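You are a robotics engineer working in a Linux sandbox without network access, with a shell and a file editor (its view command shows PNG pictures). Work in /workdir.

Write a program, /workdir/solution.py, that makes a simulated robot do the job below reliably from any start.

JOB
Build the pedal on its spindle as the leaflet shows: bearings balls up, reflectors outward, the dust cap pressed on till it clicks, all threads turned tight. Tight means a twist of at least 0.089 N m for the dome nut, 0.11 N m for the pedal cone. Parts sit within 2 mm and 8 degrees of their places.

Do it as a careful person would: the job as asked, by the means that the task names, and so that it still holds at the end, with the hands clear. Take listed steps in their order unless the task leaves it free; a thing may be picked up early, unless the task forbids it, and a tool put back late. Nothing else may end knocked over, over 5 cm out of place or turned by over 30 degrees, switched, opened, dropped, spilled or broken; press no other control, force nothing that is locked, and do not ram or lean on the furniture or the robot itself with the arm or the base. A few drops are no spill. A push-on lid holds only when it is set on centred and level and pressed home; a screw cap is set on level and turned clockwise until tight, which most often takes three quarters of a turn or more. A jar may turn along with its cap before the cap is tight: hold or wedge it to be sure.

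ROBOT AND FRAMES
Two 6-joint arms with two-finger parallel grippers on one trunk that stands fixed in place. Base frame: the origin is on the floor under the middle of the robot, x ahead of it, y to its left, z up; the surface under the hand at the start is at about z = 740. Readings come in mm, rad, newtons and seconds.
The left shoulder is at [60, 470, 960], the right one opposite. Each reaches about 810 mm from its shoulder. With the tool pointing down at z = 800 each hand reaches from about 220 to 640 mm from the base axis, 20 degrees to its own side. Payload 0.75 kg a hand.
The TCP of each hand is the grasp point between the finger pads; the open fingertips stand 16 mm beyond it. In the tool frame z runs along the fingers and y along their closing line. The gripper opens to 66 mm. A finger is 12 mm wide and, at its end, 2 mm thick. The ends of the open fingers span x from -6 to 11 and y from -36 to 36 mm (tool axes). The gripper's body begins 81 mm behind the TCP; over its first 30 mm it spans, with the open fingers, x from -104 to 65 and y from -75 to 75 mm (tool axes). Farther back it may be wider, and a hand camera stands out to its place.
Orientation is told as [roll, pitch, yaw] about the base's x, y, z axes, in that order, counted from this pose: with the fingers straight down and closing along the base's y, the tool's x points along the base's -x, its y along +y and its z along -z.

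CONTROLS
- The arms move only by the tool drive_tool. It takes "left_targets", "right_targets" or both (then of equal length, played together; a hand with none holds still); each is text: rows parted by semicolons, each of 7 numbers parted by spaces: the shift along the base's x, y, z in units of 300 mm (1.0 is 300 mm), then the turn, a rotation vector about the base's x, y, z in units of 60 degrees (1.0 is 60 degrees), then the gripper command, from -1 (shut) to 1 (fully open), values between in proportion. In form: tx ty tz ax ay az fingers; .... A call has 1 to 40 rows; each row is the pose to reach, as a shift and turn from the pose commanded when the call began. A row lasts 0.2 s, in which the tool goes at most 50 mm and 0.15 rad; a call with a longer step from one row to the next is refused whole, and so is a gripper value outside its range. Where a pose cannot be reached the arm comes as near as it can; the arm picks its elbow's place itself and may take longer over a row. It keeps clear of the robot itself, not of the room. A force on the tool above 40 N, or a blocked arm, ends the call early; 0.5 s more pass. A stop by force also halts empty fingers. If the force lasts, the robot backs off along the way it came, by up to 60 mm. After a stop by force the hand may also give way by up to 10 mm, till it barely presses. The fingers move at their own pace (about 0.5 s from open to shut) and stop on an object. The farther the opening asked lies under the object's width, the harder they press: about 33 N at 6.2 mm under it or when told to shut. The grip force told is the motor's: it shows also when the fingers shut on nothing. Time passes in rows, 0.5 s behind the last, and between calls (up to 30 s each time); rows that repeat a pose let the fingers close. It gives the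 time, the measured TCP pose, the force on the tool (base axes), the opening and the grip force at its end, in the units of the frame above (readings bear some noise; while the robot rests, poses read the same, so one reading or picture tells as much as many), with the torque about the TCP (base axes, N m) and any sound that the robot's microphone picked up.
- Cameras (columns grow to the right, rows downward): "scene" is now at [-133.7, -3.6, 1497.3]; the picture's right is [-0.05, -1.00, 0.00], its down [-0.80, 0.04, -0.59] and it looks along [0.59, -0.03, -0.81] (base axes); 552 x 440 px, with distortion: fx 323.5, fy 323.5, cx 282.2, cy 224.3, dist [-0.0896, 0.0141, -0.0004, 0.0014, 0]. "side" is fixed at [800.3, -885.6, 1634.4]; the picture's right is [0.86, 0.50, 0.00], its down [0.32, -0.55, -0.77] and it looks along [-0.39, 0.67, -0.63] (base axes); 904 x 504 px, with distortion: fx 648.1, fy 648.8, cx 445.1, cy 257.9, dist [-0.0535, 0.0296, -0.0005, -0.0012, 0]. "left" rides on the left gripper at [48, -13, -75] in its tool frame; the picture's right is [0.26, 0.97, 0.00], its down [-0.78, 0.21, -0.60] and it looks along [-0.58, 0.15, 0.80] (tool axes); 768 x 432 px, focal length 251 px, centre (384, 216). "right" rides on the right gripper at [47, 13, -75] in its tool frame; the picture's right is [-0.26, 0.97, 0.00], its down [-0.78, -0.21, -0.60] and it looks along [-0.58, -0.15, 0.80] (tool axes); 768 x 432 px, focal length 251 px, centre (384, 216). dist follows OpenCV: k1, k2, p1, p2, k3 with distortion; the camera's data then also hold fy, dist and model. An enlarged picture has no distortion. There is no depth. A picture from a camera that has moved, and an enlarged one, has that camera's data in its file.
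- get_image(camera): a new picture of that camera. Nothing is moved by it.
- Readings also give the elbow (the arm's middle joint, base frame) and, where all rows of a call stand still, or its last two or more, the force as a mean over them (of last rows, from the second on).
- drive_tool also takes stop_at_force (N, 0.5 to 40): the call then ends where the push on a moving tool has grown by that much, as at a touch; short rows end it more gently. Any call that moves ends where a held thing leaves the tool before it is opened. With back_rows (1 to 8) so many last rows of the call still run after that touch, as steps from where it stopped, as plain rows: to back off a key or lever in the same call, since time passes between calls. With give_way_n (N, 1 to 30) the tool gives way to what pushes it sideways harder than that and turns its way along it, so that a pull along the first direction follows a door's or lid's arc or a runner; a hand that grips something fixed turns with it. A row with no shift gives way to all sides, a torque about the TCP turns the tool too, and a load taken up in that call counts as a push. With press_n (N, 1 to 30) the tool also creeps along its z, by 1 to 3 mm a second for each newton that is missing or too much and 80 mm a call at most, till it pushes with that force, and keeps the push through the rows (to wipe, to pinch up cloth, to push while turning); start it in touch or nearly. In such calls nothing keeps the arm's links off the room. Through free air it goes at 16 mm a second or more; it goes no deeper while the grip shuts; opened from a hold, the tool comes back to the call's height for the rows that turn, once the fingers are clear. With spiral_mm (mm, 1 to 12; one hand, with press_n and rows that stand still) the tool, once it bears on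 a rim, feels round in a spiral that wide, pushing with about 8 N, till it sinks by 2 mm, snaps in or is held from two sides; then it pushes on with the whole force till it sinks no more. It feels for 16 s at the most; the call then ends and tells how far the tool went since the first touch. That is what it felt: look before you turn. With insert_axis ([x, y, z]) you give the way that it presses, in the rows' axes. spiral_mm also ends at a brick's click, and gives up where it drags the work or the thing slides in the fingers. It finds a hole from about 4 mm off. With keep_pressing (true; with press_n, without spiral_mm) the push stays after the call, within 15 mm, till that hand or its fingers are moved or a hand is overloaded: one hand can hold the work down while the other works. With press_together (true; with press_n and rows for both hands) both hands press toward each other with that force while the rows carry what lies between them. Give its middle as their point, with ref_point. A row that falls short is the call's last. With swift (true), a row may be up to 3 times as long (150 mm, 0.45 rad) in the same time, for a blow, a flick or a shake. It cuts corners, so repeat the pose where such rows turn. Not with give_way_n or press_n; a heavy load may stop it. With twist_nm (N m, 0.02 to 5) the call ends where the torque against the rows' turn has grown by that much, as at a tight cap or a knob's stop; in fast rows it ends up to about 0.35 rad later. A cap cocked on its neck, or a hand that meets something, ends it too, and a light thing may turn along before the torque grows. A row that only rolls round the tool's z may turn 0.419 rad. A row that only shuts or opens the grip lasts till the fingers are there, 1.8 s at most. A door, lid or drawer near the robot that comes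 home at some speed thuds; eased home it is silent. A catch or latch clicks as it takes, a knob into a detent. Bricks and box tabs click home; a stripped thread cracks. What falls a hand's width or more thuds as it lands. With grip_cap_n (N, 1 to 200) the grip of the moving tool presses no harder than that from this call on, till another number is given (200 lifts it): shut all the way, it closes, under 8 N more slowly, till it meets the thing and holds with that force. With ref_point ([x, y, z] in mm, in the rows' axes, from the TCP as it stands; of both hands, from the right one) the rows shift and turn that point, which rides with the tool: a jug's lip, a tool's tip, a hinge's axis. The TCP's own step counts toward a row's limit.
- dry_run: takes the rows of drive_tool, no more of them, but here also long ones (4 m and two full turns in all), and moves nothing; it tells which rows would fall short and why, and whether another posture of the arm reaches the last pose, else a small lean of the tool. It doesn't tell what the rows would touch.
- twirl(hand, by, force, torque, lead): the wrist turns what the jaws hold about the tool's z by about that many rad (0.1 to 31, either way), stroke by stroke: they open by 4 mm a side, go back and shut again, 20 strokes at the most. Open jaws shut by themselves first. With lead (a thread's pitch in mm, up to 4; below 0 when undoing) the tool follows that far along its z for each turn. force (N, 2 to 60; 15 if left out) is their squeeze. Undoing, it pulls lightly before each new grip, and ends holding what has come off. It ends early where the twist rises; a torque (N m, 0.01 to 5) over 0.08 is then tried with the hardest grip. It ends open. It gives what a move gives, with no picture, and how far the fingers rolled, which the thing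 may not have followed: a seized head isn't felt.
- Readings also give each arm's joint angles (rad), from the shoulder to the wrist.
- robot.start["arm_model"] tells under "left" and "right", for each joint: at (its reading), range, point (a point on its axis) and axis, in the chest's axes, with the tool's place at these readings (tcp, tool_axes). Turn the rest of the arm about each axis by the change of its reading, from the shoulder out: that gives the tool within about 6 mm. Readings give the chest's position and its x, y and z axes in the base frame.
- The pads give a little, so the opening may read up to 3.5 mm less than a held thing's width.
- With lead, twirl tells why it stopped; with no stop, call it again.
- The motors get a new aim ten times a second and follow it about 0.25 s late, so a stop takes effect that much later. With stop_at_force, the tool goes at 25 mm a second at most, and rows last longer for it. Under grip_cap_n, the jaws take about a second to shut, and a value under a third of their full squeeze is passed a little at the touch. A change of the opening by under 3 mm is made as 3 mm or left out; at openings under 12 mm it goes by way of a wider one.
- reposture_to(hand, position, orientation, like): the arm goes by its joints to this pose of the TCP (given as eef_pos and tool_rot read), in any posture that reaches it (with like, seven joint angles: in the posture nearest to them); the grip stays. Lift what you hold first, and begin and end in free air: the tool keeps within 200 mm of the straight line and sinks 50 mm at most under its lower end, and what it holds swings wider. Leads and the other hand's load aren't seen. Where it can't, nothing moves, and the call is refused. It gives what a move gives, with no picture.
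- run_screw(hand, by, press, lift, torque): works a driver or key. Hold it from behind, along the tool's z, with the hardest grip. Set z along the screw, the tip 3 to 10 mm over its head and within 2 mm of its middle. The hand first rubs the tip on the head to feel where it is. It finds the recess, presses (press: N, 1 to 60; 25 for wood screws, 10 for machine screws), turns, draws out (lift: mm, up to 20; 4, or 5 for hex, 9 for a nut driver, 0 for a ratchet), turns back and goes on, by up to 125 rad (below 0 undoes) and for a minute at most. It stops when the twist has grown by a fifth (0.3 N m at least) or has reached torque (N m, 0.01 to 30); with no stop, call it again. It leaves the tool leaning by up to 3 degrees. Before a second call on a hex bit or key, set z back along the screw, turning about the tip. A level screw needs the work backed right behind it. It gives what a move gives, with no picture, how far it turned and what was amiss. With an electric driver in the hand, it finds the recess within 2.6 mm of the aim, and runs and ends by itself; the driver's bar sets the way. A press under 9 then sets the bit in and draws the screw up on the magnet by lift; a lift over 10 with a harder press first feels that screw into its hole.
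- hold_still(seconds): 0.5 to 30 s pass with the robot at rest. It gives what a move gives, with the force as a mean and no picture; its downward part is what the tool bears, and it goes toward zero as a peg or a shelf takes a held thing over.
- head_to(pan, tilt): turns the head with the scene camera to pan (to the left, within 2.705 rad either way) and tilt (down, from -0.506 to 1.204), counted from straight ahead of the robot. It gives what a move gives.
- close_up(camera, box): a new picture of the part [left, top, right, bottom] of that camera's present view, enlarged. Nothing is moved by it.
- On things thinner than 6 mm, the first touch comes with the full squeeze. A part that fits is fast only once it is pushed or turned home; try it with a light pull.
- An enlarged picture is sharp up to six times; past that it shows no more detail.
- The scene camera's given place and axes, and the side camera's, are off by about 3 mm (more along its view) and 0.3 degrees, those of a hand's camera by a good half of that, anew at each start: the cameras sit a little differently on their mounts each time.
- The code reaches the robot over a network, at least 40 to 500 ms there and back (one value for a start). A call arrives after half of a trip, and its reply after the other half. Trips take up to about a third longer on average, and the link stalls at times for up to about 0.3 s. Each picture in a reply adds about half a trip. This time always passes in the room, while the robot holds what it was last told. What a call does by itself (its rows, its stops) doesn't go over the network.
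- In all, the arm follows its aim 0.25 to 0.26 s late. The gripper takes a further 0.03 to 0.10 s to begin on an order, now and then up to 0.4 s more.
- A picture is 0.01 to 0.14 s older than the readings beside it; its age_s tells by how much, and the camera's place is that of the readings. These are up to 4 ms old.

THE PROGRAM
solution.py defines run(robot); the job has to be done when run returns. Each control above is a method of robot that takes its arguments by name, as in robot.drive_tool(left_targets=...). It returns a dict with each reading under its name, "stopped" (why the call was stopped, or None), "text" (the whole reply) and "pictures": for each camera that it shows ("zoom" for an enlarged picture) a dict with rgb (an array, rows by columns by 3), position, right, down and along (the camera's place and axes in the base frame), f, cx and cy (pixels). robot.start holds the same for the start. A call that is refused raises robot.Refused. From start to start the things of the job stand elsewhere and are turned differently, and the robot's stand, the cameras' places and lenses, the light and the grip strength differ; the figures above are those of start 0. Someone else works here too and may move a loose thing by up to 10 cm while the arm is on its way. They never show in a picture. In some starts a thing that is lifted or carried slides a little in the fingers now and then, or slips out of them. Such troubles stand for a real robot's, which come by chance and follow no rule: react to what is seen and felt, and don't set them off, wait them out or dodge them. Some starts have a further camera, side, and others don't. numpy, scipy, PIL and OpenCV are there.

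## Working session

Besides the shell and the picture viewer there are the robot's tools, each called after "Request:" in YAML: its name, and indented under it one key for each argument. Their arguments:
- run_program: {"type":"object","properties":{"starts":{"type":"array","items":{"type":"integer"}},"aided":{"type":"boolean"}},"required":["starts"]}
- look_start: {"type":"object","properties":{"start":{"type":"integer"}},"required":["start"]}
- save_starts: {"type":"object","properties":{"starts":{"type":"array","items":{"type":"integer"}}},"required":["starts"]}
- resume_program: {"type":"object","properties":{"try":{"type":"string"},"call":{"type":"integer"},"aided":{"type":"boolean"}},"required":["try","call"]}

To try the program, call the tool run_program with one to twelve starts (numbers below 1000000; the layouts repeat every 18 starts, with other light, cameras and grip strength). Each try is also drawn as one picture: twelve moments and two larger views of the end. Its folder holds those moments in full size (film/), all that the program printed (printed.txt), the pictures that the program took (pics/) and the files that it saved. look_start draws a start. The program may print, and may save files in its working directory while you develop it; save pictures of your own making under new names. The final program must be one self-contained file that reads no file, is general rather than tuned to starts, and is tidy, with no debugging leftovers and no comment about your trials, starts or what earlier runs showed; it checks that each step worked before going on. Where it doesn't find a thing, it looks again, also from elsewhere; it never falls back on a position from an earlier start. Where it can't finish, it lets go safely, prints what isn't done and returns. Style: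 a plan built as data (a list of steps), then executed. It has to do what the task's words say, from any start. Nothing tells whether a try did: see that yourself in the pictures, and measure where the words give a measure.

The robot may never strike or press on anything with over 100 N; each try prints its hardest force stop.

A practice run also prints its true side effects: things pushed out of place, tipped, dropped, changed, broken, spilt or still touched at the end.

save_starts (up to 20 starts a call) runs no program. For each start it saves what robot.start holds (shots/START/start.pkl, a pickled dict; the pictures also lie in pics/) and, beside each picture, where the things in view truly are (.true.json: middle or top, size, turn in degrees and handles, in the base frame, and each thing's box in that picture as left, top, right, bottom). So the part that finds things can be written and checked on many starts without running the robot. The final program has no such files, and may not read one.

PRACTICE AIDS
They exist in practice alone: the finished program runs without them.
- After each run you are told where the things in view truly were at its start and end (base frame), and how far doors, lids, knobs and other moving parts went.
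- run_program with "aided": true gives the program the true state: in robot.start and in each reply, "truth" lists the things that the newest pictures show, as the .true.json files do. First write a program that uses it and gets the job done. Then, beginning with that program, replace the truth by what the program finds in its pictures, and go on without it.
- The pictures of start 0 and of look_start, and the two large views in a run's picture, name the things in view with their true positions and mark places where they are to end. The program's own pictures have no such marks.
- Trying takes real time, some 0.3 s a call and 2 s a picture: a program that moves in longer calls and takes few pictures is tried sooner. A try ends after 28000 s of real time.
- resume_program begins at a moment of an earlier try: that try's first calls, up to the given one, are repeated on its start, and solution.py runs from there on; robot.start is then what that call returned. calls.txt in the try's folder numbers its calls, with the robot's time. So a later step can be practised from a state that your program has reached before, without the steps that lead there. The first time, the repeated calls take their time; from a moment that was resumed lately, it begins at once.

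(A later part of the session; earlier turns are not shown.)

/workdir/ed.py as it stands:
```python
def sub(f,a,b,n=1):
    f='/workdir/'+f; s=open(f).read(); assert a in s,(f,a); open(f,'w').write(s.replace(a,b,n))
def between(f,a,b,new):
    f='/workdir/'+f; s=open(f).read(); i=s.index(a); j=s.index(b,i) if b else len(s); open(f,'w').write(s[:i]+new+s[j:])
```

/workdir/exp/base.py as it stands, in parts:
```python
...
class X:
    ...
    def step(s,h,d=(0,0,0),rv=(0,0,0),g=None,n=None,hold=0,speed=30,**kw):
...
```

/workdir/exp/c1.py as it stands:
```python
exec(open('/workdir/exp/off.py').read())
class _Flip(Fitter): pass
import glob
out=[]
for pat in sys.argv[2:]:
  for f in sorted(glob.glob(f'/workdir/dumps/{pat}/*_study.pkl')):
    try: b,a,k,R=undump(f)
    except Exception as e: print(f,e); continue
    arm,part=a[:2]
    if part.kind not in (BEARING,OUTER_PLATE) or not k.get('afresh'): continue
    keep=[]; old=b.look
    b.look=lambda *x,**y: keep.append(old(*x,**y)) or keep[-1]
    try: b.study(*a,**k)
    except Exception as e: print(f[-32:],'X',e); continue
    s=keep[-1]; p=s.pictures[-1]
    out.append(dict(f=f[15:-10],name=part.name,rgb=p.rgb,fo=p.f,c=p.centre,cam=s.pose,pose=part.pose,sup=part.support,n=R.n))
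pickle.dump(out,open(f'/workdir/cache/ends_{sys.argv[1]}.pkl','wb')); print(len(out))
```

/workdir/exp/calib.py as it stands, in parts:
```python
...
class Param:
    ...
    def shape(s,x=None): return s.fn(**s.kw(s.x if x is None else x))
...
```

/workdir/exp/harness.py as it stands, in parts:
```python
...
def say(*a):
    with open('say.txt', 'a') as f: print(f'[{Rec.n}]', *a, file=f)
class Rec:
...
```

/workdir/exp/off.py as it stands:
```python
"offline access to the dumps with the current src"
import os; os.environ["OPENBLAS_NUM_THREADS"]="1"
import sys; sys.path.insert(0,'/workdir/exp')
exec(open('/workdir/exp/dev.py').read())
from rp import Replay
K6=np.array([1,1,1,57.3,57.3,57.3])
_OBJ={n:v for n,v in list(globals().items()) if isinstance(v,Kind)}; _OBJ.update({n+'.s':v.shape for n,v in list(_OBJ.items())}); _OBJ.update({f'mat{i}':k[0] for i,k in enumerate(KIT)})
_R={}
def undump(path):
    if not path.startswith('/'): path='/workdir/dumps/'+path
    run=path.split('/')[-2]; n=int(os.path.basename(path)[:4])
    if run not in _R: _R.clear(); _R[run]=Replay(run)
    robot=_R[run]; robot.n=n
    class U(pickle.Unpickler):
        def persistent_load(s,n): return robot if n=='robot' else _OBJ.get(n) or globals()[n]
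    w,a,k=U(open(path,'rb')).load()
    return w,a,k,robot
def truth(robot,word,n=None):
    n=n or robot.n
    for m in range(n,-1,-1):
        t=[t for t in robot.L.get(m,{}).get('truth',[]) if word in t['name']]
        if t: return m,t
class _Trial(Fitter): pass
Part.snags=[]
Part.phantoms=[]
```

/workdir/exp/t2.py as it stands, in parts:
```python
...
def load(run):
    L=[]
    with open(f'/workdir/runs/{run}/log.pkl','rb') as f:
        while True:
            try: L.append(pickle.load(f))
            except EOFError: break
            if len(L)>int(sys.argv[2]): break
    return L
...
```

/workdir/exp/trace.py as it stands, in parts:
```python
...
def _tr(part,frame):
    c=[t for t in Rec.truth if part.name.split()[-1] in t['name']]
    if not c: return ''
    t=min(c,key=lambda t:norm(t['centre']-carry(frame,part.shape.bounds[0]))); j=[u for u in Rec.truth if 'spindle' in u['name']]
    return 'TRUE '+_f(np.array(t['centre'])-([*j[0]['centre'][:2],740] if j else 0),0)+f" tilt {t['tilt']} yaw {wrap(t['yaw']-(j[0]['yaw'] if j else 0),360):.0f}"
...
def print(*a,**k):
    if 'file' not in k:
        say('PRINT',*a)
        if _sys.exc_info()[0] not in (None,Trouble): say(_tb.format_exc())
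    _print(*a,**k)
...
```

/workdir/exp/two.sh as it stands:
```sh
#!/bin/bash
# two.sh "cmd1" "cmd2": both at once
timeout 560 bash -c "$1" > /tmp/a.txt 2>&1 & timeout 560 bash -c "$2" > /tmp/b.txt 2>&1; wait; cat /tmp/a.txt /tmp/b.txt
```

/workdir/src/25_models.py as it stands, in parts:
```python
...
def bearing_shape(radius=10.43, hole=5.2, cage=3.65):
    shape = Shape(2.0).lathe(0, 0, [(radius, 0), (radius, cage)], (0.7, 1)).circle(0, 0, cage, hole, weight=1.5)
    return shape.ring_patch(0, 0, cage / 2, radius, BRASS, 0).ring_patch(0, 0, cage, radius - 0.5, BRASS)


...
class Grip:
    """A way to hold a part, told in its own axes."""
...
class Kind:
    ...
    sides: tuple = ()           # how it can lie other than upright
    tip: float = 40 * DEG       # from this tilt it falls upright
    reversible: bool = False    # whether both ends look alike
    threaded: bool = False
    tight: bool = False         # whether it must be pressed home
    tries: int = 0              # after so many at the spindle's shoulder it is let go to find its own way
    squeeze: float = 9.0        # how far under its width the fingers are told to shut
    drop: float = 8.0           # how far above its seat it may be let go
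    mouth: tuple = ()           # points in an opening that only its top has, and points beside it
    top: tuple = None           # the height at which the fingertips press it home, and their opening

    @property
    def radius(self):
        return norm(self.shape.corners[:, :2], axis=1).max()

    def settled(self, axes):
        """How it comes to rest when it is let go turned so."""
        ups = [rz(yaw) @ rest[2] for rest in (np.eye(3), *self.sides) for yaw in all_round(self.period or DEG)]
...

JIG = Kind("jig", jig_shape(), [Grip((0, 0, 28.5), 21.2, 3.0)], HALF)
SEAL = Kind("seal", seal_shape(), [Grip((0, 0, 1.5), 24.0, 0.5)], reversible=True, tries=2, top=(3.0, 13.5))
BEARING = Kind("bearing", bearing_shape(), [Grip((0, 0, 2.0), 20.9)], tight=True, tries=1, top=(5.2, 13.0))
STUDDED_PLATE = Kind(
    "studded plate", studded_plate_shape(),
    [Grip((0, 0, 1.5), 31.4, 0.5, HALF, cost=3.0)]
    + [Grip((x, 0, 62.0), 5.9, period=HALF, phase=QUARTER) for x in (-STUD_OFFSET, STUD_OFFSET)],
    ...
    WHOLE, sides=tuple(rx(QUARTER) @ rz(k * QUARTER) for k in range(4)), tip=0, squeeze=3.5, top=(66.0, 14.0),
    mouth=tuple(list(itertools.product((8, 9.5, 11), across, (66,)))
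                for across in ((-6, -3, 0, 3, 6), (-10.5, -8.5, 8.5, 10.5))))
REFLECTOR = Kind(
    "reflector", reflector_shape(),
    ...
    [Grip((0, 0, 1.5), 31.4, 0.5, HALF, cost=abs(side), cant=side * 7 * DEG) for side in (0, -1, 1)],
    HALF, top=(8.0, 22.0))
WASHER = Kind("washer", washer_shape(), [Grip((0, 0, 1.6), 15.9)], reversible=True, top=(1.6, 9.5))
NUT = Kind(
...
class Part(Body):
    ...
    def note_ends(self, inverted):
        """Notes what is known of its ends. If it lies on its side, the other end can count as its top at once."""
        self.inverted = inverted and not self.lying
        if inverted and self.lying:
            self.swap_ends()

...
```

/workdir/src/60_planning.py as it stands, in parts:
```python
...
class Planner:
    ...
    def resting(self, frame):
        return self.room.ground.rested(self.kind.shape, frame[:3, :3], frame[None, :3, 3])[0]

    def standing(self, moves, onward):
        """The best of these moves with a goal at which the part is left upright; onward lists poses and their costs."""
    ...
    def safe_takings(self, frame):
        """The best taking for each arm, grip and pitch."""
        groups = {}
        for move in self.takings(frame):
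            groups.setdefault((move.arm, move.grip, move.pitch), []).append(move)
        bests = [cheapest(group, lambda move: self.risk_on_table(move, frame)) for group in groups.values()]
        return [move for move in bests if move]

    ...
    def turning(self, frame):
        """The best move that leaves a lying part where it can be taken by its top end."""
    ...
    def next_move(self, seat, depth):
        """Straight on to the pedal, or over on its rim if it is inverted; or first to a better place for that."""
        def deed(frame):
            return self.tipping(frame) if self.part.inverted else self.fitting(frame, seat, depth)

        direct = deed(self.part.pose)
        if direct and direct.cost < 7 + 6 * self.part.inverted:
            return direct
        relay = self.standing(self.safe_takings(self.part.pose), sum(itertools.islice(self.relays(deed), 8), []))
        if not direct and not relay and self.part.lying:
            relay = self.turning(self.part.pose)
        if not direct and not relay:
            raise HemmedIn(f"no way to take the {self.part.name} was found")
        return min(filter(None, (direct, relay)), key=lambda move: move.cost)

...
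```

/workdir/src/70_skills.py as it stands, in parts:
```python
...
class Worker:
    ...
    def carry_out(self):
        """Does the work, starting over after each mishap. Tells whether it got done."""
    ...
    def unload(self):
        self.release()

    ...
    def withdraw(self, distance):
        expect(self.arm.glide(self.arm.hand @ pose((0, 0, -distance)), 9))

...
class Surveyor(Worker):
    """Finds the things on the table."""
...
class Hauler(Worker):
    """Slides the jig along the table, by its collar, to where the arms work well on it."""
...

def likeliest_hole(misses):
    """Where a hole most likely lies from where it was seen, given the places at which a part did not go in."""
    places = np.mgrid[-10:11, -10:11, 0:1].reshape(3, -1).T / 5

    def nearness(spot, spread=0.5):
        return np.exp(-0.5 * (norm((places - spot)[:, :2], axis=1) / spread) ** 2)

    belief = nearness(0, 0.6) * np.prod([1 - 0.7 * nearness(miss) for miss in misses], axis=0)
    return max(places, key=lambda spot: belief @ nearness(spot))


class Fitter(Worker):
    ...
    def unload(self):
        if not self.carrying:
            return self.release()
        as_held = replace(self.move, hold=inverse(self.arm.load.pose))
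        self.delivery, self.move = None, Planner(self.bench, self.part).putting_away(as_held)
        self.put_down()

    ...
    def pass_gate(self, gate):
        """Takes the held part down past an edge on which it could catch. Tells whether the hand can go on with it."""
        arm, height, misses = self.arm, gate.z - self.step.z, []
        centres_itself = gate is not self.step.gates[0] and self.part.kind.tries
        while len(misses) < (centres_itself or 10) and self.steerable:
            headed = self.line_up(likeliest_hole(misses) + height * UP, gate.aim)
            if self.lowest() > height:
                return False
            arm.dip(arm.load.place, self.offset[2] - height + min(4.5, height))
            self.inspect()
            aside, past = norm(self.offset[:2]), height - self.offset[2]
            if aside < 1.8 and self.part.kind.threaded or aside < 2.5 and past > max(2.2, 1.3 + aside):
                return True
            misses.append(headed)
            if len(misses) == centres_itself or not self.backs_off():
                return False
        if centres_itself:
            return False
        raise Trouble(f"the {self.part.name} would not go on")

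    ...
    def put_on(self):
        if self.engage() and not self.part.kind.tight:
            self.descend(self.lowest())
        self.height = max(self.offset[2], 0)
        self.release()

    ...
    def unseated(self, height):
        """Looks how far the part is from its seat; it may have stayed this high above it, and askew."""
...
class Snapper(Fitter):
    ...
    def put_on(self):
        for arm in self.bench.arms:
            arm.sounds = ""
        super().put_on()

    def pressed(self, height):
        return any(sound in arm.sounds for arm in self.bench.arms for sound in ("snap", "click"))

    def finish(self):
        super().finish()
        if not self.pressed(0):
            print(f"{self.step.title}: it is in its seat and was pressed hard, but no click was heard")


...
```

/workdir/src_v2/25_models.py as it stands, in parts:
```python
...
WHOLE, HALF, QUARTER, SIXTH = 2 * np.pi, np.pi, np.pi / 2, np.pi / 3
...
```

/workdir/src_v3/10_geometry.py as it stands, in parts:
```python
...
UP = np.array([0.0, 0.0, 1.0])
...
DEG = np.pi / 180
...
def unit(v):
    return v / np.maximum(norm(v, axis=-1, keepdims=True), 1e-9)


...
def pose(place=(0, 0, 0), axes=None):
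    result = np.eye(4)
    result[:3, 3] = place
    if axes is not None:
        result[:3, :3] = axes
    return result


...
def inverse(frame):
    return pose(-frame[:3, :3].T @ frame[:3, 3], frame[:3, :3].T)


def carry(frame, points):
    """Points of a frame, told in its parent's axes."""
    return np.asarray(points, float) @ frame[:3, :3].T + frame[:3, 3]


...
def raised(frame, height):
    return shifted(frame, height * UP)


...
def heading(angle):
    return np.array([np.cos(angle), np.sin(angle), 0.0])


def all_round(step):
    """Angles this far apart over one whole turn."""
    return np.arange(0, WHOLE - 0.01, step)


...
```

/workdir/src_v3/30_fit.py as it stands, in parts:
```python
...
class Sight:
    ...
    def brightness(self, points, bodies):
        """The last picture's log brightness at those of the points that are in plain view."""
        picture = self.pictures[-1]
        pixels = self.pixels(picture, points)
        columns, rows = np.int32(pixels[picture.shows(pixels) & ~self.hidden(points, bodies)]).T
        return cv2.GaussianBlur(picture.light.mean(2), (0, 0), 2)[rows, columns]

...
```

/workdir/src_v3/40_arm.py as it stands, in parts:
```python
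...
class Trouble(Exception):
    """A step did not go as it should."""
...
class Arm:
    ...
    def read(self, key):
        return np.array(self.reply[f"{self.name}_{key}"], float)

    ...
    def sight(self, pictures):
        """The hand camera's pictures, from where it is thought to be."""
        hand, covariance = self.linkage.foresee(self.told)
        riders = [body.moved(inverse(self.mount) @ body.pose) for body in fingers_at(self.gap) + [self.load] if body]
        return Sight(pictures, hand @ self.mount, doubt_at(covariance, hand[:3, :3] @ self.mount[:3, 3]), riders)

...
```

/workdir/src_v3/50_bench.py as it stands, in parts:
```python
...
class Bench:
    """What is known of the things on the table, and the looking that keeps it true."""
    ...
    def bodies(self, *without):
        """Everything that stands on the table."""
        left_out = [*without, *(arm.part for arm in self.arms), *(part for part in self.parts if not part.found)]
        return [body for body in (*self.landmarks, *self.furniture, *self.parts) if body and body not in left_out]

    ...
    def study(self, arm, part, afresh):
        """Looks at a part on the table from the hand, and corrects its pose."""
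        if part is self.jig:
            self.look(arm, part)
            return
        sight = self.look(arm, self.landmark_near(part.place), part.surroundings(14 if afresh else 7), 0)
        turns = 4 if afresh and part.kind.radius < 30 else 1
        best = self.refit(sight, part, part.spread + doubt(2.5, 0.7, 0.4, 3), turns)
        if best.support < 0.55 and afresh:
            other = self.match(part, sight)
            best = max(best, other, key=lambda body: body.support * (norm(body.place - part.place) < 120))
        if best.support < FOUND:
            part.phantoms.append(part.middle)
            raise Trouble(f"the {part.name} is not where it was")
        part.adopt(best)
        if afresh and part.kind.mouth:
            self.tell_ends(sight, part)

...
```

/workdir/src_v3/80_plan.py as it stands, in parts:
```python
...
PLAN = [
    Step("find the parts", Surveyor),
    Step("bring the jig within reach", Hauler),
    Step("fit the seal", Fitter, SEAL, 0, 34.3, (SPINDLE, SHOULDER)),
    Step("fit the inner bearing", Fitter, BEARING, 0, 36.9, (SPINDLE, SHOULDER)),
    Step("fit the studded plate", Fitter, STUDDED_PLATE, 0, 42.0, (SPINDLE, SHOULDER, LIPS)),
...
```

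View /workdir/v/m1.png

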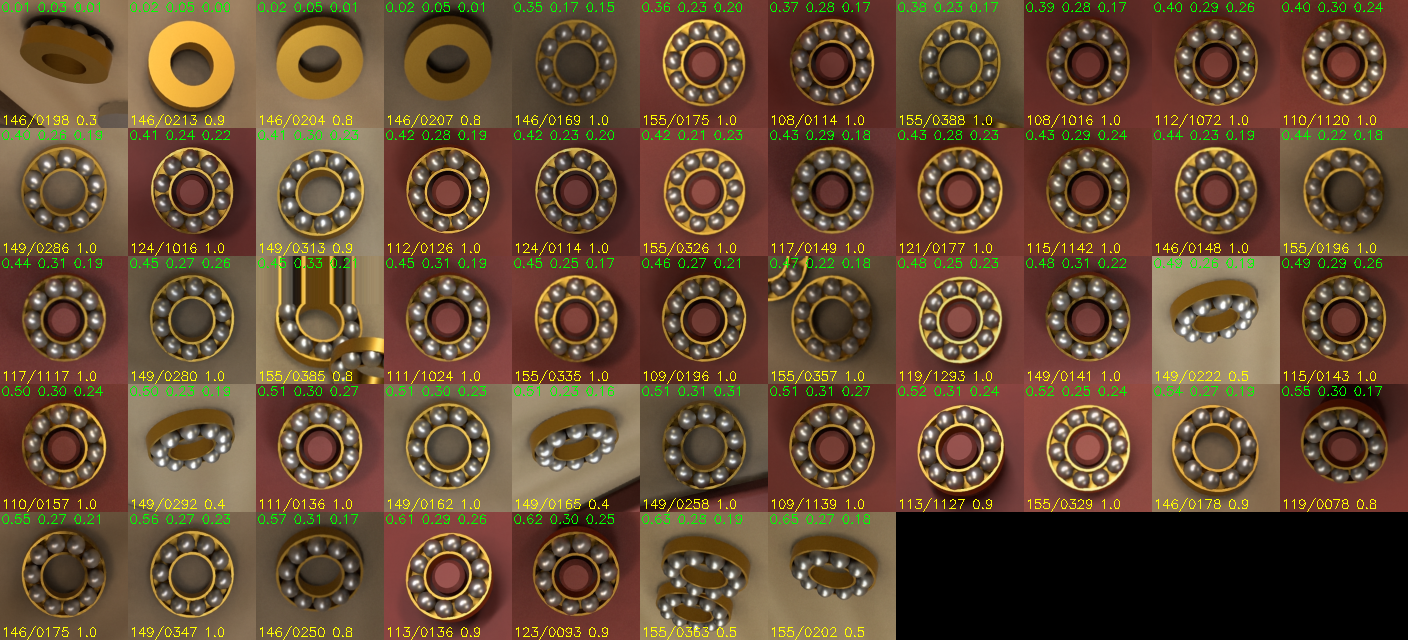

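View /workdir/v/m.png

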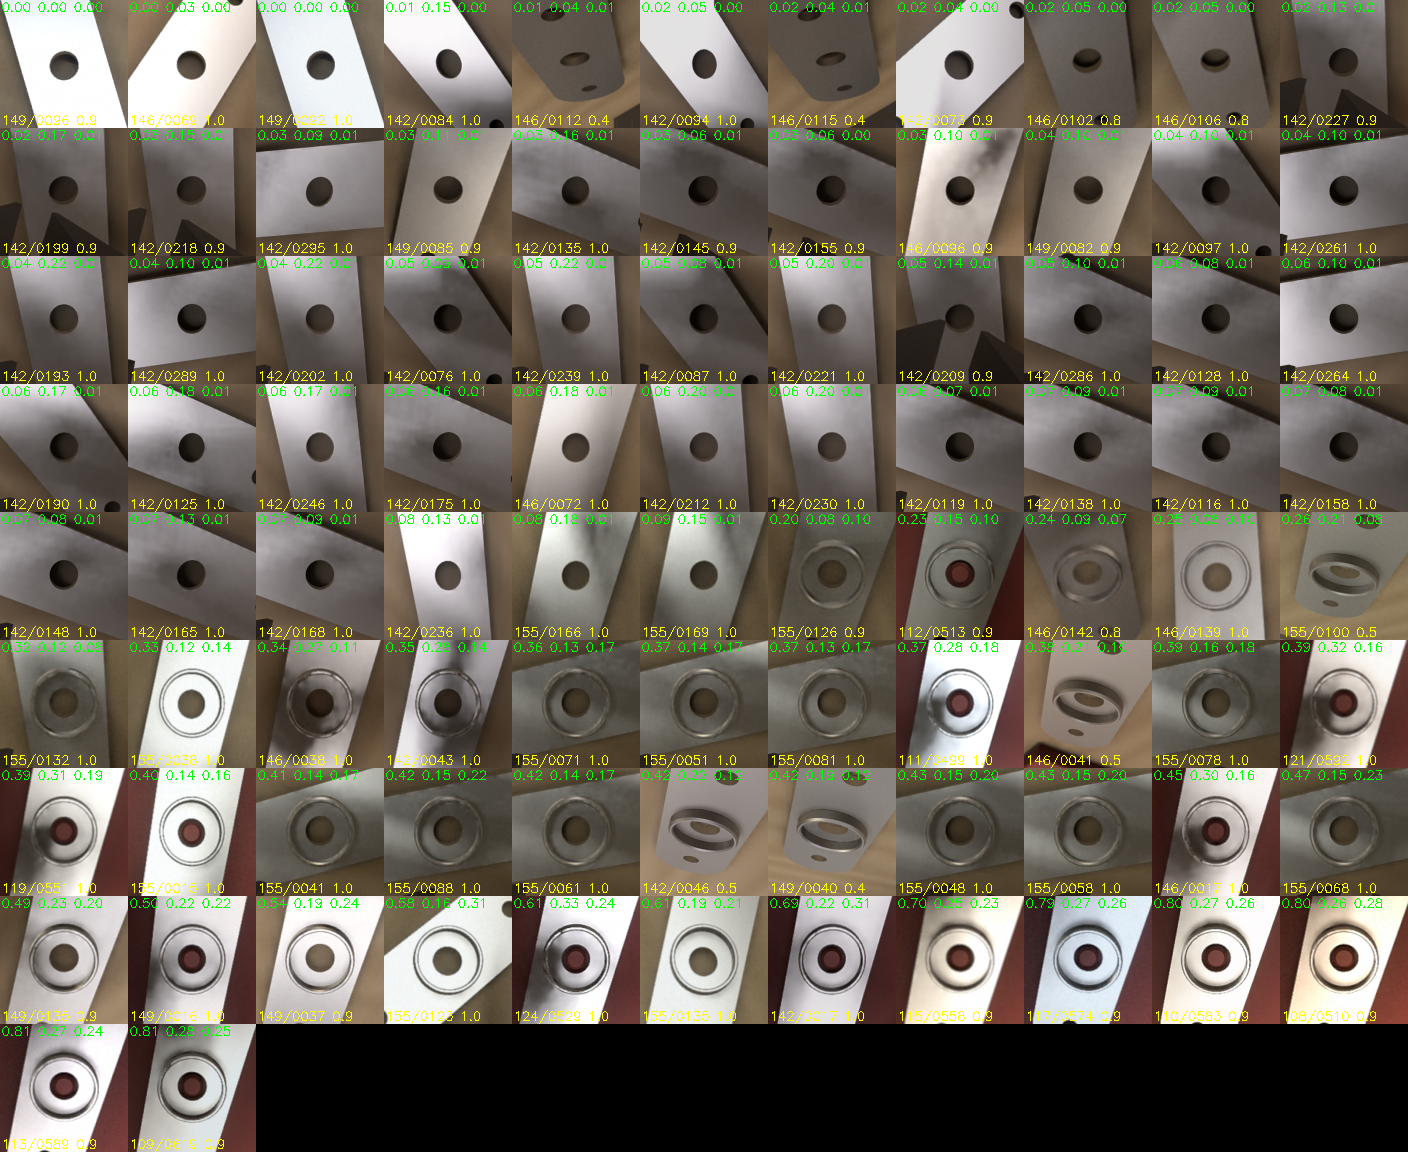

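```bash
cd /workdir/exp; sed -i 's/if part.kind not in (BEARING,OUTER_PLATE)/if part.kind not in eval(os.environ.get("KINDS","(BEARING,OUTER_PLATE)"))/' c1.py
KINDS='(BLOCK,CAP)' ./two.sh "python3 c1.py c '044_start1[01]*'" "python3 c1.py d '044_start12*' '049_start14[69]' '049_start155'"
cat > c3.py <<'E'
exec(open('/workdir/exp/off.py').read())
S=sum((pickle.load(open(f'/workdir/cache/ends_{k}.pkl','rb')) for k in 'cd'),[])
for s in S:
    L=cv2.GaussianBlur(np.log(s['rgb'].astype(np.float32)+20).mean(2),(0,0),2)
    def m(P):
        P=np.array(P,float); loc=carry(inverse(s['cam'])@s['pose'],P.reshape(-1,3)); px=s['fo']*loc[:,:2]/loc[:,2:]+s['c']
        q=np.clip(np.int32(px),0,np.array(L.shape[::-1])-1); B=L[q[:,1],q[:,0]].reshape(P.shape[:2])
        return f"{np.median(np.ptp(B,axis=1)):.2f} {np.median(abs(np.diff(B,2,axis=1)).max(1)):.3f}"
    face=unit(carry(inverse(s['pose']),s['cam'][:3,3])-(0,0,66))[2]
    if 'block' in s['name']: print(s['f'],f'{face:.1f}',*[m([[(x,sd*y,66) for y in np.arange(5,9.6,.5)] for x in xs for sd in (1,-1)]) for xs in ((8,9.5,11),(-9,-7.5,-6))],sep=' | ')
E
python3 c3.py
```

```text
29
31
044_start108/0339 | 0.9 | 0.70 0.315 | 0.05 0.027
044_start108/0374 | 1.0 | 1.00 0.407 | 0.03 0.030
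044_start109/0392 | 0.9 | 0.83 0.299 | 0.03 0.013
044_start109/0437 | 0.9 | 0.66 0.222 | 0.04 0.009
044_start110/0411 | 0.9 | 0.83 0.311 | 0.02 0.010
044_start110/0455 | 0.9 | 1.02 0.440 | 0.03 0.013
044_start111/0320 | 1.0 | 1.15 0.469 | 0.04 0.009
044_start111/0364 | 0.9 | 1.23 0.520 | 0.02 0.010
044_start112/0334 | 1.0 | 1.11 0.438 | 0.03 0.009
044_start112/0378 | 0.9 | 0.97 0.429 | 0.03 0.008
044_start113/0341 | 0.9 | 0.65 0.233 | 0.03 0.029
044_start113/0388 | 0.9 | 0.53 0.212 | 0.08 0.021
044_start115/0372 | 0.9 | 0.87 0.389 | 0.04 0.018
044_start115/0427 | 0.9 | 0.89 0.325 | 0.04 0.025
044_start117/0389 | 0.8 | 0.70 0.310 | 0.07 0.026
044_start117/0427 | 0.9 | 0.67 0.213 | 0.05 0.026
044_start119/0289 | 0.9 | 0.49 0.205 | 0.03 0.008
044_start119/0353 | 0.9 | 0.96 0.451 | 0.03 0.012
044_start121/0408 | 1.0 | 0.90 0.446 | 0.03 0.022
044_start121/0453 | 0.9 | 0.60 0.212 | 0.03 0.016
044_start121/0456 | 0.9 | 0.77 0.374 | 0.03 0.018
044_start123/0308 | 0.9 | 0.51 0.224 | 0.04 0.022
044_start123/0352 | 1.0 | 0.82 0.332 | 0.03 0.022
044_start124/0345 | 1.0 | 1.11 0.415 | 0.03 0.016
044_start124/0392 | 1.0 | 0.83 0.379 | 0.02 0.019
```

```bash
cd /workdir; grep -l "no click" runs/04*/printed.txt; grep -h "would not go on" runs/04*/printed.txt | sort | uniq -c; cat src/10_geometry.py | sed -n 1,30p; grep -n "class Trouble" -A8 src/*.py; sed -n '/def dip/,/^$/p' src/40_arm.py; sed -n '/^class Ground/,/^class Finder/p' src/45_finding.py; grep -n "^MAT" src/*.py
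```

```text
runs/048_start170/printed.txt
      1 fit the first tread block: the tread block would not go on
      1 fit the second tread block: the tread block would not go on
      2 fit the studded plate: the studded plate would not go on
"""Builds the bicycle pedal on its spindle.

Things are found by fitting models of their edges to the pictures. The two mats and the jig
serve as landmarks that tell where a hand really is, and each part is steered onto its place by
eye. Lengths are in mm and angles in rad; a pose is a 4 x 4 matrix.
"""
import itertools
from contextlib import suppress
from dataclasses import dataclass, field, replace
from functools import cache, cached_property

import cv2
import numpy as np
from scipy.linalg import block_diag
from scipy.spatial import ConvexHull, KDTree
from scipy.spatial.transform import Rotation

# ---------------------------------------------------------------- geometry

UP = np.array([0.0, 0.0, 1.0])
TOOL_DOWN = np.diag([-1.0, 1.0, -1.0])
DEG = np.pi / 180
WHOLE, HALF, QUARTER, SIXTH = 2 * np.pi, np.pi, np.pi / 2, np.pi / 3
norm = np.linalg.norm


def unit(v):
    return v / np.maximum(norm(v, axis=-1, keepdims=True), 1e-9)


src/40_arm.py:14:class Trouble(Exception):
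src/40_arm.py-15-    """A step did not go as it should."""
src/40_arm.py-16-
src/40_arm.py-17-
src/40_arm.py-18-def expect(stopped):
src/40_arm.py-19-    if stopped:
src/40_arm.py-20-        raise Trouble(stopped)
src/40_arm.py-21-
src/40_arm.py-22-
    def dip(self, point, depth):
        """Lowers a point of the hand by the shoulder alone, to keep it on its line. If held up, it pushes lightly."""
        level = carry(self.told, point)[2] - depth
        for more in (0.5, 3.0):
            left = carry(self.told, point)[2] - level
            if left > 1.5:
                frames = [self.swung_up(self.told, point, -(left + more) * k / 3) for k in (1, 2, 3)]
                expect(self.follow([self.linkage.joints(frame) for frame in frames], free=False))

class Ground:
    """The table with the mats on it."""

    bodies = ()     # what else it is made of

    def __init__(self, mats=()):
        self.mats = list(mats)

    def spots(self, pitch):
        """A grid over it, as far as the arms reach."""
        return np.mgrid[190:700:pitch, -620:620:pitch, TABLE:TABLE + 1].reshape(3, -1).T

    def beyond(self, points):
        """The level way from the nearest mat to each point."""
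        ways = np.full(np.shape(points), 1e4)
        for mat in self.mats:
            local = carry(inverse(mat.pose), points)
            way = (local - np.clip(local, -MAT / 2, MAT / 2)) * (1, 1, 0) @ mat.pose[:3, :3].T
            ways = np.where((norm(way, axis=-1) < norm(ways, axis=-1))[..., None], way, ways)
        return ways

    def height(self, points):
        return TABLE + MAT[2] * (norm(self.beyond(points), axis=-1) == 0)

    def rested(self, shape, axes, spots):
        """Poses of the shape as it lies, turned so, at each spot; over the edge of a mat it leans."""
        corners = shape.corners @ axes.T
        foot = corners[corners[:, 2] < corners[:, 2].min() + 1]
        middle = np.r_[(corners.min(0) + corners.max(0))[:2] / 2, corners[:, 2].min()]
        ways = self.beyond(spots)
        distances, spans = norm(ways, axis=1), (unit(ways) @ (foot - middle).T).max(1)
        slopes = ((distances > 0) & (distances < spans)) * np.minimum(0.75, MAT[2] / np.maximum(distances + spans, 1))
        turns = Rotation.from_rotvec(np.cross(UP, unit(ways)) * np.arcsin(slopes)[:, None]).as_matrix()
        frames = np.tile(np.eye(4), (len(spots), 1, 1))
        frames[:, :3, :3] = turns @ axes
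        frames[:, :3, 3] = np.c_[spots[:, :2], self.height(spots) + spans * slopes] - turns @ middle
        return frames


class Ledges(Ground):
    """The level faces of the jig and the pedal, on which a part may land."""

    def __init__(self, bodies):
        super().__init__()
        self.bodies = bodies

    def spots(self, pitch):
        grid = carry(self.bodies[0].pose, np.mgrid[-65:66:pitch, -48:49:pitch, 0:1].reshape(3, -1).T)
        grid = np.vstack([grid + level * UP for level in LEDGES])
        under, over = (np.min([body.gap(grid + rise * UP) for body in self.bodies], axis=0) for rise in (-0.5, 2))
        return grid[(under < 0) & (over > 1.5)]

    def height(self, points):
        return points[:, 2]


class Finder:
src/25_models.py:5:MATERIALS = np.array([
src/25_models.py:12:MAT = np.array([249.6, 189.6, 9.0])
```

```bash
cd /workdir; cat > _e.py <<'E'
from ed import *
f='src/25_models.py'
sub(f,'''    mouth: tuple = ()           # points in an opening that only its top has, and points beside it
''','''    marks: tuple = ()           # rows of points across edges that only its top has
''',1)
sub(f,'''    mouth=tuple(list(itertools.product((8, 9.5, 11), across, (66,)))
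                for across in ((-6, -3, 0, 3, 6), (-10.5, -8.5, 8.5, 10.5))))
''','''    marks=tuple(np.linspace((x, 5 * side, 66), (x, 9.5 * side, 66), 10) for x in (8, 9.5, 11) for side in (-1, 1)))
''',1)
sub(f,'''JIG = Kind("jig"''','''def spokes(inner, outer, z):
    return tuple(np.linspace(inner * heading(yaw), outer * heading(yaw), 10) + z * UP for yaw in all_round(15 * DEG))


JIG = Kind("jig"''',1)
sub(f,'''BEARING = Kind("bearing", bearing_shape(), [Grip((0, 0, 2.0), 20.9)], tight=True, tries=1, top=(5.2, 13.0))
''','''BEARING = Kind(
    "bearing", bearing_shape(), [Grip((0, 0, 2.0), 20.9)],
    tight=True, tries=1, top=(5.2, 13.0), marks=spokes(6.6, 9.0, 3.65))
''',1)
sub(f,'''    HALF, top=(8.0, 22.0))
''','''    HALF, top=(8.0, 22.0), marks=spokes(9.0, 13.5, 5.0))
''',1)
f='src/50_bench.py'
between(f,'        if afresh and part.kind.mouth:',None,'''        if afresh and part.kind.marks:
            self.tell_ends(sight, part)

    def tell_ends(self, sight, part):
        """If the end that counts as the part's top faces the camera, sees by its marks whether it is the top."""
        reliefs = []
        for row in part.kind.marks:
            seen = sight.brightness(carry(part.pose, row), self.bodies(part))
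            if len(seen) == len(row) and unit(carry(inverse(part.pose), sight.pose[:3, 3]) - row[0])[2] > 0.5:
                reliefs.append(np.ptp(seen - np.linspace(seen[0], seen[-1], len(seen))))
        if len(reliefs) > len(part.kind.marks) / 3:
            part.note_ends(np.median(reliefs) < 0.09)


''')
f='src/60_planning.py'
sub(f,'''        direct = deed(self.part.pose)
''','''        seen = self.part.pose       # it may seem sunk into the ground, by as much as the hand's height is in doubt
        start = raised(seen, np.clip((self.resting(seen) - seen)[2, 3], 0, 2.5))
        direct = deed(start)
''',1)
sub(f,'self.standing(self.safe_takings(self.part.pose), sum(','self.standing(self.safe_takings(start), sum(',1)
sub(f,'self.turning(self.part.pose)','self.turning(start)',1)
f='src/70_skills.py'
sub(f,'''def likeliest_hole(misses):''','''class Balked(Trouble):
    """A part does not go over what it is to go on."""


def likeliest_hole(misses):''',1)
sub(f,'raise Trouble(f"the {self.part.name} would not go on")','raise Balked(f"the {self.part.name} would not go on")',1)
sub(f,'''            arm.sounds = ""
        super().put_on()
''','''            arm.sounds = ""
        try:
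            super().put_on()
        except Balked:      # it has room to spare, so a mishap must have turned it over
            self.part.inverted = self.carrying and bool(self.part.snags)
            self.unload()
            raise
''',1)
sub(f,'''            print(f"{self.step.title}: it is in its seat and was pressed hard, but no click was heard")
''','''            raise Trouble(f"the {self.part.name} did not click")
''',1)
E
python3 _e.py; tail -5 src/50_bench.py | cat -A | tail -4; cat build.sh
cat > exp/c4.py <<'E'
exec(open('/workdir/exp/off.py').read())
class _Flip(Fitter): pass
import glob
_med=np.median; res={}
for pat in sys.argv[1:]:
  for f in sorted(glob.glob(f'/workdir/dumps/{pat}/*_study.pkl')):
    b,a,k,R=undump(f); part=a[1]
    if not part.kind.marks or not k.get('afresh'): continue
    got=[]
    def ne(inv): got.append((inv,float(_med(sys._getframe(1).f_locals['reliefs']))))
    part.note_ends=ne
    try: b.study(*a,**k)
    except Trouble: continue
    res.setdefault(part.name,[]).append(round(got[0][1],2) if got else -1)
for n,v in res.items(): print(n,sorted(v))
E
cd exp; ./two.sh "python3 c4.py '049_*'" "python3 c4.py '044_*'"
```

```text
        if len(reliefs) > len(part.kind.marks) / 3:$
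            part.note_ends(np.median(reliefs) < 0.09)$
$
$
#!/bin/bash
# build.sh            -> final solution.py ;  build.sh exp/x.py ... -> with the harness and these files appended
cd /workdir
if [ $# -eq 0 ]; then cat src/[0-9]*.py > solution.py; else (echo 'import os; os.environ["OPENBLAS_NUM_THREADS"]="1"'; cat src/[0-9]*.py exp/harness.py "$@") > solution.py; fi
python -c "import ast;ast.parse(open('/workdir/solution.py').read())" && wc -l solution.py
python3 /workdir/exp/lint.py
outer plate [-1, -1, -1, -1, -1, -1, 0.0, 0.0, 0.0, 0.0, 0.0, 0.0, 0.01, 0.01, 0.01, 0.01, 0.01, 0.01, 0.01, 0.01, 0.01, 0.01, 0.01, 0.01, 0.01, 0.01, 0.01, 0.01, 0.01, 0.01, 0.01, 0.01, 0.01, 0.01, 0.01, 0.01, 0.01, 0.01, 0.01, 0.01, 0.01, 0.01, 0.01, 0.01, 0.02, 0.02, 0.02, 0.02, 0.02, 0.02, 0.02, 0.02, 0.02, 0.02, 0.18, 0.2, 0.21, 0.24, 0.24, 0.25, 0.28, 0.29, 0.29, 0.3, 0.3, 0.3, 0.3, 0.31, 0.31, 0.31, 0.34, 0.35, 0.39, 0.44, 0.46, 0.5, 0.5, 0.52, 0.63]
bearing [-1, -1, -1, -1, -1, -1, 0.0, 0.01, 0.01, 0.21, 0.27, 0.27, 0.28, 0.29, 0.29, 0.31, 0.31, 0.35, 0.35, 0.37, 0.37, 0.38, 0.38, 0.4, 0.41, 0.41, 0.43, 0.45, 0.47]
bearing [0.3, 0.33, 0.34, 0.34, 0.34, 0.35, 0.35, 0.36, 0.36, 0.37, 0.37, 0.37, 0.38, 0.38, 0.38, 0.39, 0.39, 0.4, 0.4, 0.41, 0.45, 0.48]
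tread block [0.29, 0.31, 0.34, 0.34, 0.39, 0.39, 0.41, 0.49, 0.51, 0.51, 0.59, 0.62, 0.63, 0.65, 0.7, 0.72, 0.72, 0.75, 0.78, 0.8, 0.82, 0.83, 0.83, 0.87, 0.94]
outer plate [0.19, 0.33, 0.34, 0.35, 0.54, 0.56, 0.58, 0.62, 0.63, 0.64, 0.67]
```

```bash
cd /workdir
cat > exp/e15.py <<'E'
# forced flip, then detection
class _Done(Exception): pass
_BLIND=[False]
_te=Bench.tell_ends
def _tell(b,sight,part):
    if not _BLIND[0]:
        _te(b,sight,part); say('  NOTE ENDS',part.name,'inverted',part.inverted,_tr(part,part.pose))
Bench.tell_ends=_tell
class _Mix:
    def work(s):
        try: super().work()
        except _Done: pass
    def put_down(s):
        if s.move.goal[2,2]<0.3: _BLIND[0]=False
        return super().put_down()
class _Flip(_Mix,Fitter):
    def pick(s,part,lift):
        if s.move.final: say('NOTE STATE',part.name,_tr(part,part.pose)); raise _Done
        return super().pick(part,lift)
class _Cap(_Mix,Snapper):
    def finish(s):
        s.withdraw(25); s.unseated(0); say('NOTE STATE cap'); raise _Done
def run(robot):
    robot=Rec(robot); b=Bench(robot)
    try:
        Surveyor(b,PLAN[0]).carry_out(); Hauler(b,PLAN[1]).carry_out()
        for i in (10,3,17):
            w=(_Cap if i==17 else _Flip)(b,PLAN[i]); w.part.inverted=_BLIND[0]=True; say('NOTE RESULT',i,w.carry_out())
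    except Exception: say(_tb.format_exc())
E
./build.sh exp/trace.py exp/e15.py
```

```text
2948 solution.py
```

Request:
run_program:
  starts: [143,144,145,148,151]
  aided: true

```text
start 143: the program ran to its end; ended at 1170 s after 758 calls; force stops 0; side effects: pedal bearing on the floor; picture: runs/050_start143/film.png
truly, at the start (base frame, mm): pedal spindle middle [411.0, 19.0, 805.0], turned -103.0 degrees; blue seal middle [468.0, -122.0, 758.0], turned -78.0 degrees; pedal bearing middle [480.0, -178.0, 760.0], turned -78.0 degrees; studded end plate middle [592.0, 142.0, 780.0], turned 81.0 degrees; pedal barrel middle [403.0, 226.0, 782.0], turned 11.0 degrees; rubber tread block middle [450.0, 260.0, 782.0], turned -109.0 degrees; amber reflector middle [610.0, -233.0, 779.0], turned -78.0 degrees; rubber tread block middle [467.0, 202.0, 782.0], turned 164.0 degrees; amber reflector middle [620.0, -280.0, 779.0], turned -78.0 degrees; outer end plate middle [393.0, 330.0, 762.0], turned -79.0 degrees; pedal washer middle [492.0, -237.0, 759.0], turned -78.0 degrees; pedal washer middle [503.0, -291.0, 759.0], turned -78.0 degrees; pedal bearing middle [548.0, -220.0, 760.0], turned -78.0 degrees; dome nut middle [600.0, -190.0, 756.0], turned 49.0 degrees; dome nut middle [521.0, -129.0, 756.0], turned 49.0 degrees; pedal cone middle [512.0, -333.0, 753.0], turned -125.0 degrees
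truly, at the end (base frame, mm): pedal spindle middle [350.0, -29.0, 805.0], turned -105.0 degrees; blue seal middle [468.0, -122.0, 758.0], turned -78.0 degrees; pedal bearing middle [534.0, -102.0, 10.0], turned -169.0 degrees; studded end plate middle [592.0, 142.0, 780.0], turned 81.0 degrees; pedal barrel middle [403.0, 226.0, 782.0], turned 11.0 degrees; rubber tread block middle [450.0, 260.0, 782.0], turned -109.0 degrees; amber reflector middle [610.0, -233.0, 779.0], turned -78.0 degrees; rubber tread block middle [467.0, 202.0, 782.0], turned 164.0 degrees; amber reflector middle [620.0, -280.0, 779.0], turned -78.0 degrees; outer end plate middle [593.0, 393.0, 743.0], turned -92.0 degrees; pedal washer middle [492.0, -237.0, 759.0], turned -78.0 degrees; pedal washer middle [503.0, -291.0, 759.0], turned -78.0 degrees; pedal bearing middle [548.0, -220.0, 760.0], turned -78.0 degrees; dome nut middle [600.0, -190.0, 756.0], turned 49.0 degrees; dome nut middle [521.0, -129.0, 756.0], turned 49.0 degrees; pedal cone middle [512.0, -333.0, 753.0], turned -125.0 degrees
fit the inner bearing: the bearing is not where it was
fit the inner bearing: the bearing is not where it was
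fit the inner bearing: the bearing is not where it was
press on the dust cap: the dust cap would not go on
press on the dust cap: the dust cap would not go on

start 144: the program ran to its end; ended at 666 s after 568 calls; force stops 0; side effects: none; picture: runs/050_start144/film.png
truly, at the start (base frame, mm): pedal spindle middle [371.0, -68.0, 805.0], turned -86.0 degrees; blue seal middle [313.0, -188.0, 758.0], turned -95.0 degrees; pedal bearing middle [308.0, -245.0, 760.0], turned -95.0 degrees; studded end plate middle [484.0, 87.0, 789.0], turned -7.0 degrees; pedal barrel middle [431.0, 136.0, 782.0], turned 151.0 degrees; rubber tread block middle [378.0, 132.0, 782.0], turned 58.0 degrees; amber reflector middle [418.0, -334.0, 779.0], turned -95.0 degrees; rubber tread block middle [484.0, 163.0, 782.0], turned -27.0 degrees; amber reflector middle [413.0, -382.0, 779.0], turned -95.0 degrees; outer end plate middle [379.0, 280.0, 762.0], turned -99.0 degrees; pedal washer middle [303.0, -305.0, 759.0], turned -95.0 degrees; pedal washer middle [298.0, -359.0, 759.0], turned -95.0 degrees; pedal bearing middle [362.0, -305.0, 760.0], turned -95.0 degrees; dome nut middle [369.0, -272.0, 756.0], turned -50.0 degrees; dome nut middle [376.0, -228.0, 756.0], turned -180.0 degrees; pedal cone middle [358.0, -175.0, 753.0], turned 104.0 degrees
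truly, at the end (base frame, mm): pedal spindle middle [290.0, -6.0, 805.0], turned -83.0 degrees; blue seal middle [313.0, -188.0, 758.0], turned -95.0 degrees; pedal bearing middle [277.0, -111.0, 743.0], turned -126.0 degrees; studded end plate middle [484.0, 87.0, 789.0], turned -7.0 degrees; pedal barrel middle [431.0, 136.0, 782.0], turned 151.0 degrees; rubber tread block middle [378.0, 132.0, 782.0], turned 58.0 degrees; amber reflector middle [418.0, -334.0, 779.0], turned -95.0 degrees; rubber tread block middle [484.0, 163.0, 782.0], turned -27.0 degrees; amber reflector middle [413.0, -382.0, 779.0], turned -95.0 degrees; outer end plate middle [397.0, 406.0, 743.0], turned 46.0 degrees; pedal washer middle [303.0, -305.0, 759.0], turned -95.0 degrees; pedal washer middle [298.0, -359.0, 759.0], turned -95.0 degrees; pedal bearing middle [362.0, -305.0, 760.0], turned -95.0 degrees; dome nut middle [369.0, -272.0, 756.0], turned -50.0 degrees; dome nut middle [377.0, -228.0, 756.0], turned -180.0 degrees; pedal cone middle [358.0, -175.0, 753.0], turned 104.0 degrees
bring the jig within reach: the jig is not where it was
fit the inner bearing: right hand out of reach, approached as far as the arm can
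fit the inner bearing: right hand out of reach, approached as far as the arm can
fit the inner bearing: right hand out of reach, approached as far as the arm can
fit the inner bearing: right hand out of reach, approached as far as the arm can
fit the inner bearing: right hand out of reach, approached as far as the arm can
fit the inner bearing: right hand out of reach, approached as far as the arm can
fit the inner bearing: right hand out of reach, approached as far as the arm can
press on the dust cap: the dust cap would not go on
press on the dust cap: the dust cap would not go on

start 145: the program ran to its end; ended at 1202 s after 722 calls; force stops 8, the hardest at 40 N; side effects: none; picture: runs/050_start145/film.png
truly, at the start (base frame, mm): pedal spindle middle [522.0, -14.0, 805.0], turned -58.0 degrees; blue seal middle [370.0, -141.0, 758.0], turned -102.0 degrees; pedal bearing middle [358.0, -197.0, 760.0], turned -102.0 degrees; studded end plate middle [642.0, 215.0, 785.0], turned -9.0 degrees; pedal barrel middle [528.0, 149.0, 782.0], turned -177.0 degrees; rubber tread block middle [509.0, 237.0, 782.0], turned 75.0 degrees; amber reflector middle [457.0, -298.0, 779.0], turned -102.0 degrees; rubber tread block middle [473.0, 177.0, 782.0], turned -170.0 degrees; amber reflector middle [447.0, -345.0, 779.0], turned -102.0 degrees; outer end plate middle [479.0, 298.0, 762.0], turned -104.0 degrees; pedal washer middle [346.0, -255.0, 759.0], turned -102.0 degrees; pedal washer middle [335.0, -309.0, 759.0], turned -102.0 degrees; pedal bearing middle [405.0, -262.0, 760.0], turned -102.0 degrees; dome nut middle [456.0, -229.0, 756.0], turned 90.0 degrees; dome nut middle [400.0, -203.0, 756.0], turned -46.0 degrees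; pedal cone middle [310.0, -201.0, 744.0], turned -75.0 degrees
truly, at the end (base frame, mm): pedal spindle middle [353.0, -3.0, 805.0], turned -53.0 degrees; blue seal middle [370.0, -141.0, 758.0], turned -102.0 degrees; pedal bearing middle [285.0, -133.0, 750.0], turned 74.0 degrees; studded end plate middle [642.0, 215.0, 785.0], turned -9.0 degrees; pedal barrel middle [528.0, 149.0, 782.0], turned -177.0 degrees; rubber tread block middle [509.0, 237.0, 782.0], turned 75.0 degrees; amber reflector middle [457.0, -298.0, 779.0], turned -102.0 degrees; rubber tread block middle [473.0, 177.0, 782.0], turned -170.0 degrees; amber reflector middle [447.0, -345.0, 779.0], turned -102.0 degrees; outer end plate middle [538.0, 436.0, 743.0], turned -96.0 degrees; pedal washer middle [346.0, -255.0, 759.0], turned -102.0 degrees; pedal washer middle [335.0, -309.0, 759.0], turned -102.0 degrees; pedal bearing middle [405.0, -262.0, 760.0], turned -102.0 degrees; dome nut middle [456.0, -229.0, 756.0], turned 90.0 degrees; dome nut middle [400.0, -203.0, 756.0], turned -46.0 degrees; pedal cone middle [310.0, -201.0, 744.0], turned -75.0 degrees
fit the inner bearing: the bearing is not where it was
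fit the inner bearing: the bearing is not where it was
fit the inner bearing: the bearing is not where it was
fit the inner bearing: the bearing is not where it was
fit the inner bearing: the bearing is not where it was
fit the inner bearing: the bearing is not where it was
fit the inner bearing: the bearing is not where it was
press on the dust cap: the dust cap is not where it was
press on the dust cap: the dust cap would not go on

start 148: the program ran to its end; ended at 669 s after 391 calls; force stops 0; side effects: none; picture: runs/050_start148/film.png
truly, at the start (base frame, mm): pedal spindle middle [434.0, -35.0, 805.0], turned 154.0 degrees; blue seal middle [324.0, -164.0, 758.0], turned -88.0 degrees; pedal bearing middle [326.0, -221.0, 760.0], turned -88.0 degrees; studded end plate middle [518.0, 292.0, 785.0], turned 149.0 degrees; pedal barrel middle [387.0, 261.0, 782.0], turned 116.0 degrees; rubber tread block middle [377.0, 174.0, 782.0], turned -156.0 degrees; amber reflector middle [446.0, -296.0, 779.0], turned -88.0 degrees; rubber tread block middle [334.0, 132.0, 782.0], turned -90.0 degrees; amber reflector middle [448.0, -344.0, 779.0], turned -88.0 degrees; outer end plate middle [335.0, 289.0, 762.0], turned -90.0 degrees; pedal washer middle [328.0, -281.0, 759.0], turned -88.0 degrees; pedal washer middle [330.0, -336.0, 759.0], turned -88.0 degrees; pedal bearing middle [387.0, -274.0, 760.0], turned -88.0 degrees; dome nut middle [460.0, -244.0, 756.0], turned 164.0 degrees; dome nut middle [358.0, -178.0, 756.0], turned 33.0 degrees; pedal cone middle [296.0, -386.0, 750.0], turned -67.0 degrees
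truly, at the end (base frame, mm): pedal spindle middle [333.0, 8.0, 805.0], turned 154.0 degrees; blue seal middle [324.0, -164.0, 758.0], turned -88.0 degrees; pedal bearing middle [395.0, -38.0, 750.0], turned 17.0 degrees; studded end plate middle [518.0, 292.0, 785.0], turned 149.0 degrees; pedal barrel middle [387.0, 261.0, 782.0], turned 116.0 degrees; rubber tread block middle [377.0, 174.0, 782.0], turned -156.0 degrees; amber reflector middle [446.0, -296.0, 779.0], turned -88.0 degrees; rubber tread block middle [334.0, 132.0, 782.0], turned -90.0 degrees; amber reflector middle [448.0, -344.0, 779.0], turned -88.0 degrees; outer end plate middle [435.0, 434.0, 743.0], turned -122.0 degrees; pedal washer middle [328.0, -281.0, 759.0], turned -88.0 degrees; pedal washer middle [330.0, -336.0, 759.0], turned -88.0 degrees; pedal bearing middle [387.0, -274.0, 760.0], turned -88.0 degrees; dome nut middle [460.0, -244.0, 756.0], turned 164.0 degrees; dome nut middle [358.0, -178.0, 756.0], turned 33.0 degrees; pedal cone middle [296.0, -386.0, 750.0], turned -67.0 degrees
fit the inner bearing: the bearing is not where it was
fit the inner bearing: the bearing is not where it was
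fit the inner bearing: the bearing is not where it was
fit the inner bearing: the bearing is not where it was
fit the inner bearing: the bearing is not where it was
fit the inner bearing: the bearing is not where it was
fit the inner bearing: the bearing is not where it was

start 151: the program ran to its end; ended at 800 s after 641 calls; force stops 0; side effects: none; picture: runs/050_start151/film.png
truly, at the start (base frame, mm): pedal spindle middle [443.0, 10.0, 805.0], turned -102.0 degrees; blue seal middle [403.0, -135.0, 758.0], turned -87.0 degrees; pedal bearing middle [406.0, -192.0, 760.0], turned -87.0 degrees; studded end plate middle [605.0, 296.0, 749.0], turned -80.0 degrees; pedal barrel middle [453.0, 211.0, 782.0], turned 36.0 degrees; rubber tread block middle [450.0, 271.0, 782.0], turned -88.0 degrees; amber reflector middle [526.0, -266.0, 779.0], turned -87.0 degrees; rubber tread block middle [447.0, 159.0, 782.0], turned 27.0 degrees; amber reflector middle [529.0, -314.0, 779.0], turned -87.0 degrees; outer end plate middle [400.0, 314.0, 762.0], turned -90.0 degrees; pedal washer middle [408.0, -252.0, 759.0], turned -87.0 degrees; pedal washer middle [411.0, -307.0, 759.0], turned -87.0 degrees; pedal bearing middle [467.0, -244.0, 760.0], turned -87.0 degrees; dome nut middle [521.0, -227.0, 756.0], turned -28.0 degrees; dome nut middle [470.0, -126.0, 756.0], turned -26.0 degrees; pedal cone middle [546.0, -354.0, 749.0], turned -13.0 degrees
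truly, at the end (base frame, mm): pedal spindle middle [307.0, 4.0, 805.0], turned -108.0 degrees; blue seal middle [403.0, -135.0, 758.0], turned -87.0 degrees; pedal bearing middle [376.0, -39.0, 743.0], turned 135.0 degrees; studded end plate middle [605.0, 296.0, 749.0], turned -80.0 degrees; pedal barrel middle [453.0, 211.0, 782.0], turned 36.0 degrees; rubber tread block middle [450.0, 271.0, 782.0], turned -88.0 degrees; amber reflector middle [526.0, -266.0, 779.0], turned -87.0 degrees; rubber tread block middle [447.0, 159.0, 782.0], turned 27.0 degrees; amber reflector middle [529.0, -314.0, 779.0], turned -87.0 degrees; outer end plate middle [473.0, 449.0, 743.0], turned -98.0 degrees; pedal washer middle [408.0, -252.0, 759.0], turned -87.0 degrees; pedal washer middle [411.0, -307.0, 759.0], turned -87.0 degrees; pedal bearing middle [467.0, -244.0, 760.0], turned -87.0 degrees; dome nut middle [521.0, -227.0, 756.0], turned -28.0 degrees; dome nut middle [470.0, -126.0, 756.0], turned -26.0 degrees; pedal cone middle [546.0, -354.0, 749.0], turned -13.0 degrees
press on the dust cap: the dust cap would not go on
press on the dust cap: the dust cap would not go on
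```

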